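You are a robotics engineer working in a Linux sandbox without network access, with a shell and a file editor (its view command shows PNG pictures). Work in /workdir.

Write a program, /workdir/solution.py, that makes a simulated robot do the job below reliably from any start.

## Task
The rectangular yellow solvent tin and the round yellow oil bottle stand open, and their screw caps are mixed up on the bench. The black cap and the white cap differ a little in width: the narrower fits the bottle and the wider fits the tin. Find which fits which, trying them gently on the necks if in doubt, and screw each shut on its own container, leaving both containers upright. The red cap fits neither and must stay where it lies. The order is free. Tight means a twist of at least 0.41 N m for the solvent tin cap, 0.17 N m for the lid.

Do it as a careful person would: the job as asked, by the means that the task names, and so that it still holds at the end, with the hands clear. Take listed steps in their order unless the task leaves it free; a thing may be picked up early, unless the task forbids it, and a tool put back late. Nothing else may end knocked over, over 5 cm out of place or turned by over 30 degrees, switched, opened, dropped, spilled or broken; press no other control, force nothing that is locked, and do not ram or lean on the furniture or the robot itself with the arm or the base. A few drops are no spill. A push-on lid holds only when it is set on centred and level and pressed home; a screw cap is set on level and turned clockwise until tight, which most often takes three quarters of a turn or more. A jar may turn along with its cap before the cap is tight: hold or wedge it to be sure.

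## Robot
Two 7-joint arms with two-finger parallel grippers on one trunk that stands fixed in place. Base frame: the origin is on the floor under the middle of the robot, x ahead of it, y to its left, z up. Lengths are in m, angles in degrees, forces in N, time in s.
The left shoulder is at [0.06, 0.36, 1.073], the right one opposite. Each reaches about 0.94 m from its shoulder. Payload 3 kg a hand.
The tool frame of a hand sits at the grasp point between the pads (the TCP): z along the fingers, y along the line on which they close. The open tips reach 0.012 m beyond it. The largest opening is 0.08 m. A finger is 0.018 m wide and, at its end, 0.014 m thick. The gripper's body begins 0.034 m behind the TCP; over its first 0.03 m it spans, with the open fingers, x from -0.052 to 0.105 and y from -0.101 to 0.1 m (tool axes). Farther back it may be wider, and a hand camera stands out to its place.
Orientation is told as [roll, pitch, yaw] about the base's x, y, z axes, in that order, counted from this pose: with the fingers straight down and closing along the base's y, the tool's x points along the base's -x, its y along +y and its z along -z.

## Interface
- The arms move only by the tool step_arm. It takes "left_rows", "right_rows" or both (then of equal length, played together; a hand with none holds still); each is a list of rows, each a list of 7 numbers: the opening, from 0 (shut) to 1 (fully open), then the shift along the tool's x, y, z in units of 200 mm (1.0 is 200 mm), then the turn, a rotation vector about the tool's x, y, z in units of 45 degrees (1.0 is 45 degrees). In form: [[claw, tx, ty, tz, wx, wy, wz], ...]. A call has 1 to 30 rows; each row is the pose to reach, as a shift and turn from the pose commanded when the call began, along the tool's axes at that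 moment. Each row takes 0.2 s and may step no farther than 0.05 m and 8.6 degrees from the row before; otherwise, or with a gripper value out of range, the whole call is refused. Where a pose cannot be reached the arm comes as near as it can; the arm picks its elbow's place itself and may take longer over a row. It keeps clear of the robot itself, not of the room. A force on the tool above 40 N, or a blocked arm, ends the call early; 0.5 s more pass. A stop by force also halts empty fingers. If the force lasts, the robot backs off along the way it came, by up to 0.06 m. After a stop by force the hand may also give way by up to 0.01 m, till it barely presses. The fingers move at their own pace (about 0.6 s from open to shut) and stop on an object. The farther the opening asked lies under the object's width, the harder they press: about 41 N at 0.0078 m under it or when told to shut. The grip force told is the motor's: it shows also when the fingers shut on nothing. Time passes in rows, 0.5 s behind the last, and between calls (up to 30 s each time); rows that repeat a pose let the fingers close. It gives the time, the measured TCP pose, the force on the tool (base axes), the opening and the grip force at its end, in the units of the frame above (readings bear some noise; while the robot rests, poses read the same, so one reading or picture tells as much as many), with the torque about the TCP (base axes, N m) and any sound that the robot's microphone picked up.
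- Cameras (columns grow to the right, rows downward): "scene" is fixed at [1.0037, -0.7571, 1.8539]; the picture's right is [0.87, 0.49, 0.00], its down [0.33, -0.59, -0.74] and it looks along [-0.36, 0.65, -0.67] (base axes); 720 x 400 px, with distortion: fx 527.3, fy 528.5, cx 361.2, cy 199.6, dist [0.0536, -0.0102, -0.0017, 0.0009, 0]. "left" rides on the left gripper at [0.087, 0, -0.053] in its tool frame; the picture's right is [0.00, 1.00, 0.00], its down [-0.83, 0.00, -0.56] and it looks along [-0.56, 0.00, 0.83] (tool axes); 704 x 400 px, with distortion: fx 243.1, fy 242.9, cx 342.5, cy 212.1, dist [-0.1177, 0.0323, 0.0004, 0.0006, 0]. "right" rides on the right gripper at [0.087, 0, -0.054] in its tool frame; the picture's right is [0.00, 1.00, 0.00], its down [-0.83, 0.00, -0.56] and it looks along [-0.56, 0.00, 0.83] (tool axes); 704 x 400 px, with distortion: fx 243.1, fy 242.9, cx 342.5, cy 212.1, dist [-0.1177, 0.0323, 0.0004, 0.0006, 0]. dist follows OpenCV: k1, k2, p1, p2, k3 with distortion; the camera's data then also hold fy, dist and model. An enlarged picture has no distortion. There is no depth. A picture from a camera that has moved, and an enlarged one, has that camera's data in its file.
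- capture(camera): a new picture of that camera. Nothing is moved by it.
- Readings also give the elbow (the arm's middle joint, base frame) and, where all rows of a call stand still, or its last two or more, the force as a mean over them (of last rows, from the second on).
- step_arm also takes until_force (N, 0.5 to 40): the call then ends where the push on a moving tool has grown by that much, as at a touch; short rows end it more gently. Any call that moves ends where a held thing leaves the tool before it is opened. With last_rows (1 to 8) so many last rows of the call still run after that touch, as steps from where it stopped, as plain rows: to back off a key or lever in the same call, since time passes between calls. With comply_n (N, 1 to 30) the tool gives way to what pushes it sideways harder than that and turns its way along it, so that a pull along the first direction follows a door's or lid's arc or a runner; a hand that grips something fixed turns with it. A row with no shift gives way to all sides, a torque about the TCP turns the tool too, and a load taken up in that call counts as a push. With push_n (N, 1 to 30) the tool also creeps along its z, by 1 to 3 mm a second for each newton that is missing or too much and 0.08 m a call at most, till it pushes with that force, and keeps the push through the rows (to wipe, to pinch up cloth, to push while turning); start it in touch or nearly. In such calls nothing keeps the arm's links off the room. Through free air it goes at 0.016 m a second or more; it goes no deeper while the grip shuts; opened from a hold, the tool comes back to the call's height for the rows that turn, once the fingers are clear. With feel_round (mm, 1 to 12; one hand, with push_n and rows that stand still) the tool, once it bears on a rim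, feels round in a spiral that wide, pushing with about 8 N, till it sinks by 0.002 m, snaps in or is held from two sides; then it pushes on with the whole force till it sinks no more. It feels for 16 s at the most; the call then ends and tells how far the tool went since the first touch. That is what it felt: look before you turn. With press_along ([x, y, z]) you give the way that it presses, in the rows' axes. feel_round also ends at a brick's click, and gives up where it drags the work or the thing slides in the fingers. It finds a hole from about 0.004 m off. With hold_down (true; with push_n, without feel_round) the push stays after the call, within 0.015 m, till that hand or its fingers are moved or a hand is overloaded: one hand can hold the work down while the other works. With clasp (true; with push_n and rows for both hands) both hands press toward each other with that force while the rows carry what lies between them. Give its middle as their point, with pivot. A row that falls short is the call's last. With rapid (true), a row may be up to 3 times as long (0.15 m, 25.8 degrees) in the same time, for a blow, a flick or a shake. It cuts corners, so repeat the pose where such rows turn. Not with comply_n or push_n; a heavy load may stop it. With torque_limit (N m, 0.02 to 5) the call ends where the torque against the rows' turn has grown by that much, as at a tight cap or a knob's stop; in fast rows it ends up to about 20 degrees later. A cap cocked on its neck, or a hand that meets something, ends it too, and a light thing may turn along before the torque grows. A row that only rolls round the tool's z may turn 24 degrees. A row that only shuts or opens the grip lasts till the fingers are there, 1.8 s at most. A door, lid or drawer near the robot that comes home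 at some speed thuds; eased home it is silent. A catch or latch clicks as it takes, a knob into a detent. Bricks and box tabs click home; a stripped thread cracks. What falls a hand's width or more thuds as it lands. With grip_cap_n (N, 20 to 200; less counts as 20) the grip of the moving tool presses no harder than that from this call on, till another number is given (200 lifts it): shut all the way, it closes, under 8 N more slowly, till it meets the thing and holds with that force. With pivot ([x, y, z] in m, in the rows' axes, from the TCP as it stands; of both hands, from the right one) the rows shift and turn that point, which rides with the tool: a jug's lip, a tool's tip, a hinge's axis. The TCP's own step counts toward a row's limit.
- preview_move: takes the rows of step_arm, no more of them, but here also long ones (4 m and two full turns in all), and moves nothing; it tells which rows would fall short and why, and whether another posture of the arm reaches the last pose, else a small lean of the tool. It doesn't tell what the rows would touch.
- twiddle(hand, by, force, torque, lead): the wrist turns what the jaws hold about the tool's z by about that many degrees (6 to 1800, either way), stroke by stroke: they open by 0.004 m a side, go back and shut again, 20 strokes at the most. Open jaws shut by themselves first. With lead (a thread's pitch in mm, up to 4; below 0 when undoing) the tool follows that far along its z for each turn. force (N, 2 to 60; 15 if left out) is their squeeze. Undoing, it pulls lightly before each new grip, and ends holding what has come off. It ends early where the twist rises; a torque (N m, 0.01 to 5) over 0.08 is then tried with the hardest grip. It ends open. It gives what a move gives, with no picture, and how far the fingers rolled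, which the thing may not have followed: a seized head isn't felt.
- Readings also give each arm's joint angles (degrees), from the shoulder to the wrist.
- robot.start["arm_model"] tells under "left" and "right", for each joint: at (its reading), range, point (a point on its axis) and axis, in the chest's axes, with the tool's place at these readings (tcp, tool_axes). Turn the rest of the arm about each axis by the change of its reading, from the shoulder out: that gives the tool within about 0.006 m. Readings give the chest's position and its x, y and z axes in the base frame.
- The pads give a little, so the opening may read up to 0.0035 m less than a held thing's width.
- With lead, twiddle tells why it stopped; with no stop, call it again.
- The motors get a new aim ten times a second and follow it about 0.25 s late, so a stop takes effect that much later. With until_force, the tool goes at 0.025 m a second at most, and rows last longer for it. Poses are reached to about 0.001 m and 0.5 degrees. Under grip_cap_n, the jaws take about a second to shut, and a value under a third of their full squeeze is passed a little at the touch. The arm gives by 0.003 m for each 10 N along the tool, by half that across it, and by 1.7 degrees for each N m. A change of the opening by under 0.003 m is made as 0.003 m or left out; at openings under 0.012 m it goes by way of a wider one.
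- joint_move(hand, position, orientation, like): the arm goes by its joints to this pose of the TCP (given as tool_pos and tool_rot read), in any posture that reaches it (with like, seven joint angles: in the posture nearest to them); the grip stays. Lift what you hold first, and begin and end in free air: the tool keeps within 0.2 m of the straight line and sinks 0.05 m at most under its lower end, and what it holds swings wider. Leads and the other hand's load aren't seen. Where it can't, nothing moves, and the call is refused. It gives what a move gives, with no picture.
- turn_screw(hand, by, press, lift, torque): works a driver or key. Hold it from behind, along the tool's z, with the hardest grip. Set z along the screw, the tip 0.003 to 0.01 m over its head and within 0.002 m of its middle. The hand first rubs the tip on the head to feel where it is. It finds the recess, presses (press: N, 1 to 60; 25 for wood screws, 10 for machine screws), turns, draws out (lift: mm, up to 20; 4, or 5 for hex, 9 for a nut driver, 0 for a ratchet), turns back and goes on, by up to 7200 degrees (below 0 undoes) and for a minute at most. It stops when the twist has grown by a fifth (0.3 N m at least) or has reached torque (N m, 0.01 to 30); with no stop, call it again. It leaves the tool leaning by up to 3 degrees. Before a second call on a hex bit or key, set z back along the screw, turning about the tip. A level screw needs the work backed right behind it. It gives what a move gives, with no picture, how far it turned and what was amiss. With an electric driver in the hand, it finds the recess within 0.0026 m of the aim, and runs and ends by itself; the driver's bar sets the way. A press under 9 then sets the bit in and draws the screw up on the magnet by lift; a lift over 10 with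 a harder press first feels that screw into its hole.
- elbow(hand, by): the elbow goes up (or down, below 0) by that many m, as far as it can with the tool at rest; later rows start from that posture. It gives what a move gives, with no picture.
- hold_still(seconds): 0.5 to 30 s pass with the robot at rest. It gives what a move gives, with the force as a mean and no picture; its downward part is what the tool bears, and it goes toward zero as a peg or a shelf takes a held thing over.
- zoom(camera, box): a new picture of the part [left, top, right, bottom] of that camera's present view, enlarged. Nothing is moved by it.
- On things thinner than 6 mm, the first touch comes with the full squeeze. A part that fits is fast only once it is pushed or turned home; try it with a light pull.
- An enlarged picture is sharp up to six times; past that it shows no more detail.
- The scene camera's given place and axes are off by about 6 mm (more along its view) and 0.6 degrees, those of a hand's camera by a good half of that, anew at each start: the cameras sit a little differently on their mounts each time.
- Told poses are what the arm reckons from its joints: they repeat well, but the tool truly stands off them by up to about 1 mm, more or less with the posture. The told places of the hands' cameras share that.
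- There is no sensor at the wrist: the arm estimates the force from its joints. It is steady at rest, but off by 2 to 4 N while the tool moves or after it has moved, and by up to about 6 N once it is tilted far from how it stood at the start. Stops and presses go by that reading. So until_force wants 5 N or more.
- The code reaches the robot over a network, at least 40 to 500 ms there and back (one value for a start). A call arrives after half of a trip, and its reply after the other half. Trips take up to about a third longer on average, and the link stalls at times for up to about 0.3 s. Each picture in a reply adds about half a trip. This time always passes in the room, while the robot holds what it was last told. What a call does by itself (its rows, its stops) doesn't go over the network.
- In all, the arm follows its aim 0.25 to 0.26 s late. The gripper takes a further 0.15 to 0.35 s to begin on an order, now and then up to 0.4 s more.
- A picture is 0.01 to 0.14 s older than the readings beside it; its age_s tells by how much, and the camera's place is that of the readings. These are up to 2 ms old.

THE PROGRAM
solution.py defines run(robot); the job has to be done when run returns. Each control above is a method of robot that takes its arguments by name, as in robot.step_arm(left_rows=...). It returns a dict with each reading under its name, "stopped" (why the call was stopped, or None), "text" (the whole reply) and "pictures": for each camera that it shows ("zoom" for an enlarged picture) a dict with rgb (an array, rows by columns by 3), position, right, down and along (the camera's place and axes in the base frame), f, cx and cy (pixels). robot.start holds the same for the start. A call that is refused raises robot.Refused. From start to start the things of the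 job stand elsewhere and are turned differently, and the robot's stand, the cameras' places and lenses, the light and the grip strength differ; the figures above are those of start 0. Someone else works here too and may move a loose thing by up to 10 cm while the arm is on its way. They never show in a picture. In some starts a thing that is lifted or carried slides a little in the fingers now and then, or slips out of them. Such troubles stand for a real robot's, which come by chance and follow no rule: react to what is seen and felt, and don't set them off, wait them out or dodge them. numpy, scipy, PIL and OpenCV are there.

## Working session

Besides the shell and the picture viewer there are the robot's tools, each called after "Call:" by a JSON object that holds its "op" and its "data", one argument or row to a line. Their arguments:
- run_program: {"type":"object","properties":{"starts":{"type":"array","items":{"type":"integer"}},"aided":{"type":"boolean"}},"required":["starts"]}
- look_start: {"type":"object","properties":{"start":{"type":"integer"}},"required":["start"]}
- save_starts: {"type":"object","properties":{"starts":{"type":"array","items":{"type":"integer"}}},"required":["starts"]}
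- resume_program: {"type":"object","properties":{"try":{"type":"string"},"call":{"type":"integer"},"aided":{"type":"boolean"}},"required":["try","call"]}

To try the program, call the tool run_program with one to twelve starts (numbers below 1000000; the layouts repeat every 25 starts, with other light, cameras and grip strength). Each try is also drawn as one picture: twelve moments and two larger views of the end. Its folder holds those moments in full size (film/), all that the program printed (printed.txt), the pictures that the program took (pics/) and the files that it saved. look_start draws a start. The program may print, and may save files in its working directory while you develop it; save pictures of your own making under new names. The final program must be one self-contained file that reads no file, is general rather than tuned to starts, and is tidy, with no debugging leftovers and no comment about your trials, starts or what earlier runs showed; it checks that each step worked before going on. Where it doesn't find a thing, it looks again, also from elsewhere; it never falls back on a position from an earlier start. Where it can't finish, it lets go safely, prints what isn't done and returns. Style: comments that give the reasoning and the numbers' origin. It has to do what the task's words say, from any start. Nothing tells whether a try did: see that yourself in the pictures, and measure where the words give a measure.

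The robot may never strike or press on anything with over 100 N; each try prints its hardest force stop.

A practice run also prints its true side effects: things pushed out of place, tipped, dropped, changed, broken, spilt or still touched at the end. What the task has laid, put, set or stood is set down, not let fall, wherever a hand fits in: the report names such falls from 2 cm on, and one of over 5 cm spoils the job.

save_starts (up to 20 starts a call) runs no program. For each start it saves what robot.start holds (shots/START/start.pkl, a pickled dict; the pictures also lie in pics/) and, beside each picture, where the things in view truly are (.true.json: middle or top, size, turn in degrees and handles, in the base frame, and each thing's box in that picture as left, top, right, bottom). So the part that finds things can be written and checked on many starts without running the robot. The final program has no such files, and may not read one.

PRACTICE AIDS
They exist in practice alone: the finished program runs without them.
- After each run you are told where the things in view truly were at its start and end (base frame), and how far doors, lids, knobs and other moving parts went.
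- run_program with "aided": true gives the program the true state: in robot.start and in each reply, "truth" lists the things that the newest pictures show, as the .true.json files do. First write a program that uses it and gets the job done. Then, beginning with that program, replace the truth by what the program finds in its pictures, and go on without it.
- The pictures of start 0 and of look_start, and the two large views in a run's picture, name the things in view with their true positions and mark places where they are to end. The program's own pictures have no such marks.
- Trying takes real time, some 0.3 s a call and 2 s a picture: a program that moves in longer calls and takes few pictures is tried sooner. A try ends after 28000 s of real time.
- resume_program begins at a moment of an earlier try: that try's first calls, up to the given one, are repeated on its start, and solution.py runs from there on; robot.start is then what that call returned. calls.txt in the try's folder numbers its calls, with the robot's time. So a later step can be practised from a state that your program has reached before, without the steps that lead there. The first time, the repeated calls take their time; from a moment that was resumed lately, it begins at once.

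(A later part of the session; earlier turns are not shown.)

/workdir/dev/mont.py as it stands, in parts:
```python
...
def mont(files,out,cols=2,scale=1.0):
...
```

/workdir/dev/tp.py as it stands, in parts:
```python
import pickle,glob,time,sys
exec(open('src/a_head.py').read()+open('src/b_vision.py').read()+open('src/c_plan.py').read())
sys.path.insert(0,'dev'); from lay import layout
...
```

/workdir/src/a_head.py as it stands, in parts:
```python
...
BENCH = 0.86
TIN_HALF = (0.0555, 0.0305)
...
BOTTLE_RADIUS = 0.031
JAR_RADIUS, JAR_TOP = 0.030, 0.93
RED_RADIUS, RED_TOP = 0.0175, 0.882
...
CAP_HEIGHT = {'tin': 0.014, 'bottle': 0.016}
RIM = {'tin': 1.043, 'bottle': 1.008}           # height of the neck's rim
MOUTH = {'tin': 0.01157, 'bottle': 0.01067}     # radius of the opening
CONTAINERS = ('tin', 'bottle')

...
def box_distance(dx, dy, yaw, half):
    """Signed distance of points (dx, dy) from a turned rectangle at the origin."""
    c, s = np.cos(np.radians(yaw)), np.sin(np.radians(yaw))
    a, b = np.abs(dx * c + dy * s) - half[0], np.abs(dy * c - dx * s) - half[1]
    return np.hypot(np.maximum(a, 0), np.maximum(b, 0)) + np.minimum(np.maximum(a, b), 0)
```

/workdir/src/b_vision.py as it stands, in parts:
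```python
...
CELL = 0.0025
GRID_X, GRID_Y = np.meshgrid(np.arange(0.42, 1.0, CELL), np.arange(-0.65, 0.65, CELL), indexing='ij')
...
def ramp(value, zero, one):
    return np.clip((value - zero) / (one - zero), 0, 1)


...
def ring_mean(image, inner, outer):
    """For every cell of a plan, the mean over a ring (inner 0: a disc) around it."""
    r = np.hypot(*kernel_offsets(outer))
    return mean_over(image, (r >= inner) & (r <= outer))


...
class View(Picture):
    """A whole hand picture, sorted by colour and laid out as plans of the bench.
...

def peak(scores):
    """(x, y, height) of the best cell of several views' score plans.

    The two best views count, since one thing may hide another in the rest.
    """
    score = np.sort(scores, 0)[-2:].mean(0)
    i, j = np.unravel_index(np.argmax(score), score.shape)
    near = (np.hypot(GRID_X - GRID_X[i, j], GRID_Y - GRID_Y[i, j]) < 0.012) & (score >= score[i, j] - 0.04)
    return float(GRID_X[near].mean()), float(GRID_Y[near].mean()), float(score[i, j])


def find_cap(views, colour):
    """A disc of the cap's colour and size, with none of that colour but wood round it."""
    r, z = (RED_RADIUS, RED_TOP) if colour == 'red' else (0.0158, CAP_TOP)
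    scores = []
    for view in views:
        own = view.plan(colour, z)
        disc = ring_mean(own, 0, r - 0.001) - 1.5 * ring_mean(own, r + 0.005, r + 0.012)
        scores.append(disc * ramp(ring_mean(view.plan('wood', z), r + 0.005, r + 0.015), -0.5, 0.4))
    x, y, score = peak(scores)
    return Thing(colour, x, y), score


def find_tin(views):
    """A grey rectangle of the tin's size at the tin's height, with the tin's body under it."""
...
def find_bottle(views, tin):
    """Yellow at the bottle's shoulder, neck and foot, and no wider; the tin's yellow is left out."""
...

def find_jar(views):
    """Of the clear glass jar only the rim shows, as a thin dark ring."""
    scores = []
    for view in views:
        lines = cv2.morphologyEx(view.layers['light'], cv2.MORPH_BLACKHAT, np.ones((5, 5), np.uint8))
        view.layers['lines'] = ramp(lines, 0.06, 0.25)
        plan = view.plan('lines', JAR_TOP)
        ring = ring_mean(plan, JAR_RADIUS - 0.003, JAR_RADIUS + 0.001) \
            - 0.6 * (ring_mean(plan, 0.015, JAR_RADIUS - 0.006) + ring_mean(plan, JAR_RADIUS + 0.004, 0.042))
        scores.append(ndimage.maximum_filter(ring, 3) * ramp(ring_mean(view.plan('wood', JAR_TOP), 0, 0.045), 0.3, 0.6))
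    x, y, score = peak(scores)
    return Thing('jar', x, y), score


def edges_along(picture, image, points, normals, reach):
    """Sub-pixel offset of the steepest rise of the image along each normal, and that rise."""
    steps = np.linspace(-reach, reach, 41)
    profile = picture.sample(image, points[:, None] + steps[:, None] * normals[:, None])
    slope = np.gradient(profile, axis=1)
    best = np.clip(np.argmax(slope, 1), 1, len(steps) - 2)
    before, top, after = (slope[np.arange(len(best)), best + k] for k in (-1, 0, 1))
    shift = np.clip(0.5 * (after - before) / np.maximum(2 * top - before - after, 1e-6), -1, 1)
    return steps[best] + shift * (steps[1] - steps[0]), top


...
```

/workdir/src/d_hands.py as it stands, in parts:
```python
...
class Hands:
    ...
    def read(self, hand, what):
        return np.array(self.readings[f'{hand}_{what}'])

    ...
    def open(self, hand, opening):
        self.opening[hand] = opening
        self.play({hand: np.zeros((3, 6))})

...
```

View /workdir/v/a.png

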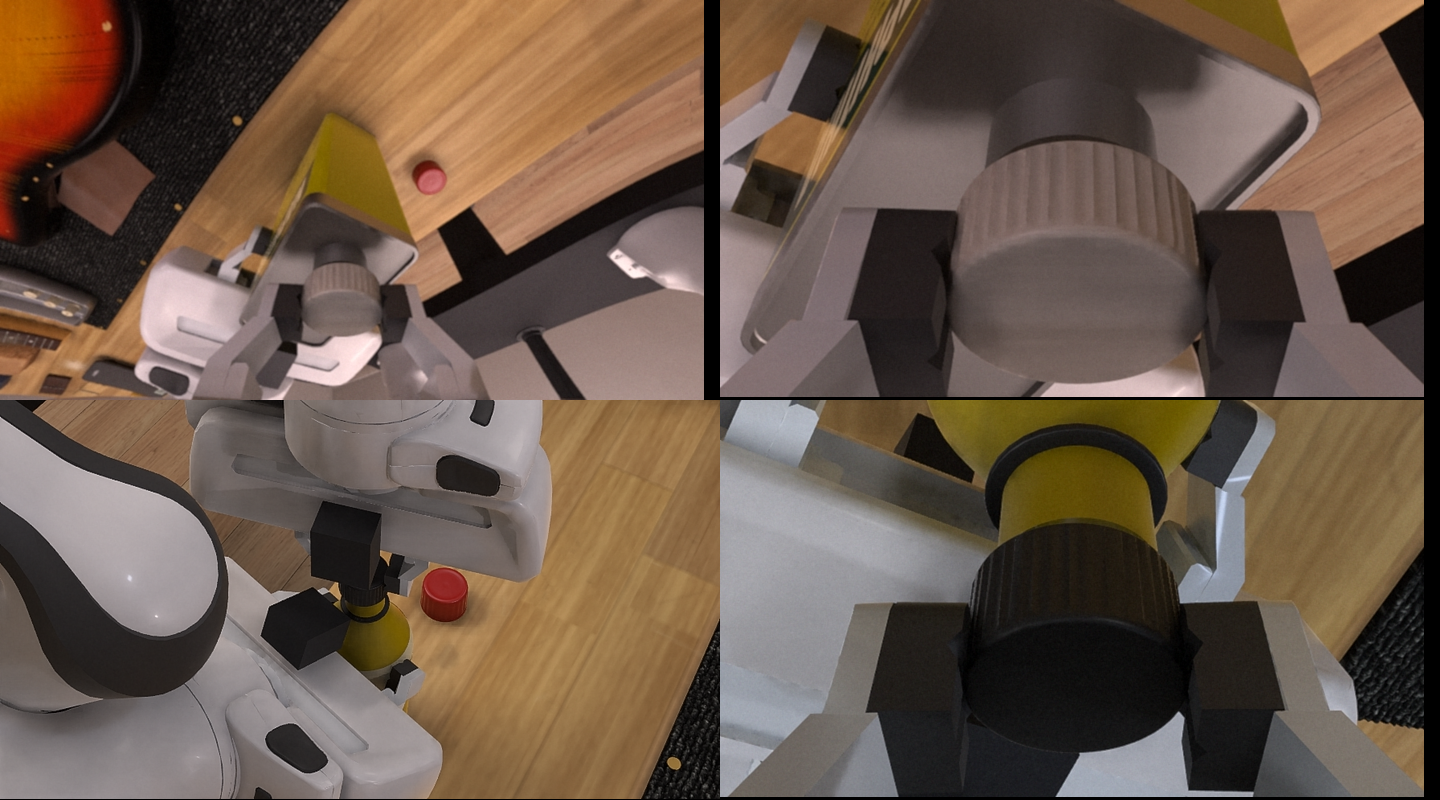

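```bash
cd /workdir; cat runs/009_start7/printed.txt | cut -c1-300 | head -30; cat runs/008_start7/printed.txt | cut -c1-260 | head -40; tail -5 runs/009_start7/calls.txt | cut -c1-200
```

```text
gripped t 21.0 [0.75, 0.2894, 0.8747] [0.2, -0.1, 90.1] F [0.5, -1.8, -0.6] T [0.29, 0.09, 0.02] op 0.0286 38.6 stop 
       l bottle [0.717, -0.049, 0.934] yaw 115.0 tilt 0 [0.86, 1.008]
       lid [0.717, -0.027, 1.109] yaw 110.0 tilt 0 [1.101, 1.117]
over t 32.0 [0.7169, -0.0493, 1.0274] [0.2, -0.3, -75.4] F [0.6, 0.4, 1.1] T [0.07, 0.32, 0.05] op 0.0283 38.8 stop 
[17.4, 52.1, 29.6, 50.2, -23.2, 82.0, -35.5]
down t 34.8 [0.7168, -0.0494, 1.0263] [0.2, -0.2, -75.4] F [0.9, 0.5, 1.7] T [0.04, 0.37, 0.12] op 0.0283 39.4 stop stopped in row 7 (left hand): the force on the tool changed by as much as was asked; the commanded pose now li
20:0.05/-0.20 40:0.02/-0.34 60:0.05/-0.24 [0.7163, -0.0502, 1.0261] [-1.5, 1.4, 5.8]
       lid [0.716, -0.051, 1.016] yaw 45.0 tilt 0 [1.008, 1.024]
80:-0.02/-0.22 100:0.06/-0.26 120:-0.03/-0.25 [0.7171, -0.0498, 1.0253] [0.3, -0.9, -0.2]
       lid [0.71, -0.07, 0.995] yaw 25.0 tilt 76 [0.975, 1.014]
140:0.02/-0.24 160:0.07/-0.29 180:0.13/-0.29 [0.716, -0.0491, 1.0244] [0.9, 0.5, -1.0]
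       lid [0.71, -0.07, 0.995] yaw 25.0 tilt 76 [0.975, 1.014]
186:-0.05/-0.27 192:-0.09/-0.27 198:0.02/-0.26 204:0.11/-0.27 210:0.06/-0.28 216:-0.04/-0.26 222:0.00/-0.26 228:0.06/-0.26 234:-0.03/-0.26 240:0.12/-0.26 [0.7168, -0.0495, 1.0237] [-0.4, 1.2, -0.2]
       lid [0.71, -0.07, 0.995] yaw 25.0 tilt 76 [0.975, 1.014]
246:-0.05/-0.29 252:0.03/-0.30 258:0.19/-0.27 264:-0.04/-0.28 270:-0.07/-0.28 276:0.07/-0.28 282:-0.03/-0.28 288:0.02/-0.28 294:0.04/-0.30 300:0.14/-0.31 [0.7167, -0.0497, 1.0242] [-0.4, 0.4, -1.2]
       lid [0.71, -0.07, 0.995] yaw 25.0 tilt 76 [0.975, 1.014]
306:0.09/-0.29 312:0.06/-0.27 318:0.07/-0.29 324:0.17/-0.27 330:-0.11/-0.28 336:0.19/-0.27 342:0.03/-0.30 348:0.00/-0.28 354:0.01/-0.30 360:0.13/-0.30 [0.7171, -0.0495, 1.0239] [0.9, 0.8, 0.9]
       lid [0.71, -0.07, 0.995] yaw 26.0 tilt 76 [0.975, 1.014]
366:0.03/-0.17 372:-0.01/-0.19 378:0.12/-0.17 384:0.03/-0.16 390:0.10/-0.16 396:0.07/-0.16 402:0.12/-0.15 408:0.16/-0.17 414:0.03/-0.16 420:0.03/-0.16 [0.7169, -0.0491, 1.0238] [-0.1, 0.0, -0.1]
       lid [0.71, -0.07, 0.994] yaw 26.0 tilt 76 [0.975, 1.014]
-4:0.08/-0.12 -8:0.05/-0.11 -12:0.07/-0.12 -16:0.09/-0.14 -20:0.24/-0.14 -24:0.10/-0.15 -28:0.02/-0.17 -32:0.05/-0.14 -36:0.16/-0.13 -40:0.02/-0.14 -44:-0.06/-0.14 -48:0.13/-0.12 -52:0.18/-0.13 -56:0.00/-0.13 -60:0.04/-0.14
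       lid [0.71, -0.07, 0.994] yaw 26.0 tilt 76 [0.975, 1.014]
............................................................................................................................................................................................................................................................................................................
jm t 4.2 [0.7168, -0.0523, 1.1198] [0.3, -70.2, 74.6] F [0.0, -0.2, 1.7] T [-0.12, 0.02, -0.17] op 0.0801 0.1 stop 
[14.5, 18.7, 1.7, 101.6, 86.2, 53.4, -113.5]
down t 9.9 [0.7172, -0.052, 0.9531] [-0.8, -69.8, 75.6] F [-0.1, -0.2, 1.5] T [-0.16, 0.09, -0.37] op 0.0801 0.1 stop 
[14.6, 33.3, 1.4, 101.9, 96.4, 54.3, -131.9]
hold t 11.7 [0.7173, -0.052, 0.953] [-0.9, -69.8, 75.7] F [0.1, -0.3, 1.4] T [-0.11, 0.11, -0.33] op 0.0605 39.0 stop 
gripped t 21.2 [0.75, 0.2899, 0.8746] [0.2, -0.1, 90.1] F [0.5, -0.8, -0.5] T [0.25, 0.09, -0.04] op 0.0286 39.2 stop 
       l bottle [0.718, -0.048, 0.934] yaw 115.0 tilt 0 [0.86, 1.008]
       lid [0.719, -0.023, 1.112] yaw 110.0 tilt 0 [1.104, 1.121]
over t 32.2 [0.7181, -0.0486, 1.0279] [0.0, 0.1, -75.3] F [0.3, 0.4, 0.1] T [0.01, 0.31, 0.08] op 0.0283 38.8 stop 
[22.5, 51.1, 19.1, 48.9, -15.0, 81.9, -38.4]
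down t 37.1 [0.7178, -0.0478, 1.0144] [0.0, 0.0, -75.3] F [-0.3, 0.5, 1.1] T [0.05, 0.15, 0.15] op 0.0283 38.9 stop stopped in row 17 (left hand): the force on the tool changed by as much as was asked; the commanded pose now l
feel t 54.5 [0.7156, -0.0468, 1.0145] [0.7, -0.4, -76.2] F [4.0, -0.5, 9.0] T [-0.02, 0.45, -0.01] op 0.0283 39.2 stop 
['chest position: [-0.0001, 0.0001, 1.073]', 'chest axes: [[1.0, 0.0, 0.0001], [0.0, 1.0, 0.0], [-0.0001, 0.0, 1.0]]']
       l bottle [0.717, -0.047, 0.934] yaw 116.0 tilt 1 [0.86, 1.009]
       lid [0.716, -0.047, 1.007] yaw 104.0 tilt 1 [0.998, 1.015]
20 z 1.0144 yaw -95.6 Fz 6.7 Tz -0.06 hold -0.32 [-2.2, -69.9, 77.0] [] 
40 z 1.0141 yaw -115.5 Fz 5.7 Tz 0.14 hold -0.32 [-2.0, -69.9, 76.9] [] 
60 z 1.0141 yaw -135.6 Fz 5.6 Tz 0.05 hold -0.31 [-2.2, -69.9, 77.1] [] 
       l bottle [0.717, -0.047, 0.934] yaw 116.0 tilt 1 [0.86, 1.009]
       lid [0.716, -0.047, 1.006] yaw 44.0 tilt 1 [0.998, 1.014]
80 z 1.0091 yaw -95.6 Fz 5.5 Tz 0.06 hold -0.22 [-1.7, -69.9, 76.5] [] 
100 z 1.009 yaw -115.2 Fz 4.7 Tz 0.07 hold -0.2 [-2.1, -70.0, 77.0] [] 
120 z 1.0087 yaw -135.6 Fz 7.6 Tz 0.08 hold -0.24 [-2.0, -69.9, 76.9] [] 
       l bottle [0.717, -0.047, 0.934] yaw 116.0 tilt 1 [0.86, 1.009]
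       lid [0.716, -0.048, 1.005] yaw -15.0 tilt 1 [0.997, 1.014]
140 z 1.0041 yaw -95.5 Fz 5.0 Tz 0.05 hold -0.39 [-2.0, -69.8, 76.8] [] 
160 z 1.0038 yaw -115.5 Fz 5.4 Tz 0.07 hold -0.42 [-1.8, -69.8, 76.7] [] 
180 z 1.0037 yaw -135.6 Fz 6.8 Tz 0.11 hold -0.17 [-2.7, -69.8, 77.6] [] 
       l bottle [0.717, -0.047, 0.934] yaw 116.0 tilt 1 [0.86, 1.009]
       lid [0.715, -0.047, 1.005] yaw -75.0 tilt 1 [0.996, 1.013]
186 z 0.9985 yaw -80.8 Fz 5.9 Tz 0.41 hold -0.78 [-1.5, -69.8, 75.5] [] 
192 z 0.9988 yaw -86.5 Fz 6.0 Tz 0.54 hold -0.7 [-1.4, -69.8, 75.4] [] 
198 z 0.999 yaw -92.6 Fz 7.0 Tz 0.37 hold -0.75 [-1.4, -69.8, 75.5] [] 
204 z 0.9991 yaw -98.9 Fz 5.7 Tz 0.46 hold -0.65 [-1.5, -69.9, 75.8] [] 
210 z 0.9991 yaw -105.0 Fz 5.9 Tz 0.23 hold -0.4 [-1.7, -69.9, 76.3] [] 
       l bottle [0.717, -0.048, 0.934] yaw 116.0 tilt 1 [0.86, 1.009]
       lid [0.716, -0.048, 1.005] yaw -104.0 tilt 1 [0.996, 1.013]
216 z 0.999 yaw -111.3 Fz 7.1 Tz 0.25 hold -0.51 [-1.8, -69.8, 76.3] [] 
222 z 0.999 yaw -116.8 Fz 6.7 Tz 0.43 hold -0.78 [-1.8, -69.8, 76.0] [] 
228 z 0.9992 yaw -122.7 Fz 7.0 Tz 0.44 hold -0.65 [-2.2, -69.8, 76.3] [] 
122 170.3 s step_arm
123 171.3 s step_arm
124 172.3 s step_arm
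125 173.3 s step_arm
126 173.5 s capture
```

```bash
cd /workdir; python3 - <<'EOF'
import re
p='src/a_head.py'; s=open(p).read()
s=s.replace("""RIM = {'tin': 1.043, 'bottle': 1.008}           # height of the neck's rim
""","""RIM = {'tin': 1.043, 'bottle': 1.008}           # height of the neck's rim
CLOSED_TOP = {'tin': 1.049, 'bottle': 1.013}    # top of the cap once it is screwed down
""")
open(p,'w').write(s)

p='src/b_vision.py'; s=open(p).read()
a=s.index('def find_jar(views):'); b=s.index('def edges_along')
s=s[:a]+'''def find_glass(views):
    """Cells where a clear glass jar may stand. Only its rim shows, as a thin dark ring."""
    scores = []
    for view in views:
        lines = cv2.morphologyEx(view.layers['light'], cv2.MORPH_BLACKHAT, np.ones((5, 5), np.uint8))
        view.layers['lines'] = ramp(lines, 0.06, 0.25)
        plan = view.plan('lines', JAR_TOP)
        ring = ring_mean(plan, JAR_RADIUS - 0.003, JAR_RADIUS + 0.001) \\
            - 0.6 * (ring_mean(plan, 0.015, JAR_RADIUS - 0.006) + ring_mean(plan, JAR_RADIUS + 0.004, 0.042))
        on_wood = ramp(ring_mean(view.plan('wood', JAR_TOP), 0, 0.045), 0.3, 0.6)
        scores.append(ndimage.maximum_filter(ring, 3) * on_wood)
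    return ring_mean(np.float32(agreed(scores) > 0.22), 0, JAR_RADIUS + 0.002) > 1e-4


def map_bench(views, things):
    """The cells that are bare wood once these things are taken away, and the x of the bench's front edge."""
    wood = np.max([view.plan('wood', BENCH) for view in views], 0) > 0.5
    bare = ~ndimage.binary_opening(~wood, np.ones((6, 6)))      # specks under 15 mm do not count
    share = wood[:, np.abs(GRID_Y[0]) < 0.45].mean(1)
    edge = float(GRID_X[np.argmax(ndimage.minimum_filter1d(share, 8, origin=-4) > 0.7), 0])
    bare &= ~find_glass(views)
    for thing in things:
        dx, dy = GRID_X - thing.x, GRID_Y - thing.y
        radius = BOTTLE_RADIUS if thing.name == 'bottle' else RED_RADIUS
        bare |= (box_distance(dx, dy, thing.yaw, TIN_HALF) if thing.name == 'tin' else np.hypot(dx, dy) - radius) < 0.012
    return bare, edge


'''+s[b:]
a=s.index('def peak(scores):'); b=s.index('def find_cap')
s=s[:a]+'''def agreed(scores):
    """The two best views count in each cell, since one thing may hide another in the rest."""
    return np.sort(scores, 0)[-2:].mean(0)


def peak(scores):
    """(x, y, score) of the best cell in several views' score plans."""
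    score = agreed(scores)
    i, j = np.unravel_index(np.argmax(score), score.shape)
    near = (np.hypot(GRID_X - GRID_X[i, j], GRID_Y - GRID_Y[i, j]) < 0.012) & (score >= score[i, j] - 0.04)
    return float(GRID_X[near].mean()), float(GRID_Y[near].mean()), float(score[i, j])


'''+s[b:]
open(p,'w').write(s)
EOF
cat > dev/tv6.py <<'EOF'
import pickle,glob,time,sys
exec(open('src/a_head.py').read()+open('src/b_vision.py').read())
sys.path.insert(0,'.'); from mont import mont
ims=[]
for f in sorted(glob.glob('runs/010*/log.pkl')):
    L=pickle.load(open(f,'rb')); W=L[5]['truth']
    V=[View(e['pic']) for e in L[2:6]]
    tin,s=find_tin(V); T=[tin,find_bottle(V,tin)[0]]+[find_cap(V,c)[0] for c in('white','black','red')]
    bare,edge=map_bench(V,T); print(f[14:17],edge,W['white']['centre'][0]-0.12)
    im=(np.dstack([bare,bare,~find_glass(V)])*255).astype(np.uint8)
    for t in T: cv2.circle(im,(int((t.y+0.65)/CELL),int((t.x-0.42)/CELL)),6,(0,0,255),1)
    J=W['jar']['centre']; cv2.circle(im,(int((J[1]+0.65)/CELL),int((J[0]-0.42)/CELL)),12,(0,255,0),1)
    im[int((edge-0.42)/CELL)]=(255,0,0)
    ims.append(im[::-1,::-1].copy())
mont(ims,'v/a.png',3,1)
EOF
python3 dev/tv6.py
```

```text
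100 0.5875000000000001 0.58
101 0.5850000000000002 0.58
102 0.5850000000000002 0.58
103 0.5850000000000002 0.58
104 0.5875000000000001 0.58
105 0.6300000000000001 0.63
106 0.5325000000000001 0.53
108 0.5850000000000002 0.58
109 0.5850000000000002 0.58
110 0.6325000000000002 0.593
111 0.5800000000000001 0.58
113 0.5325000000000001 0.53
```

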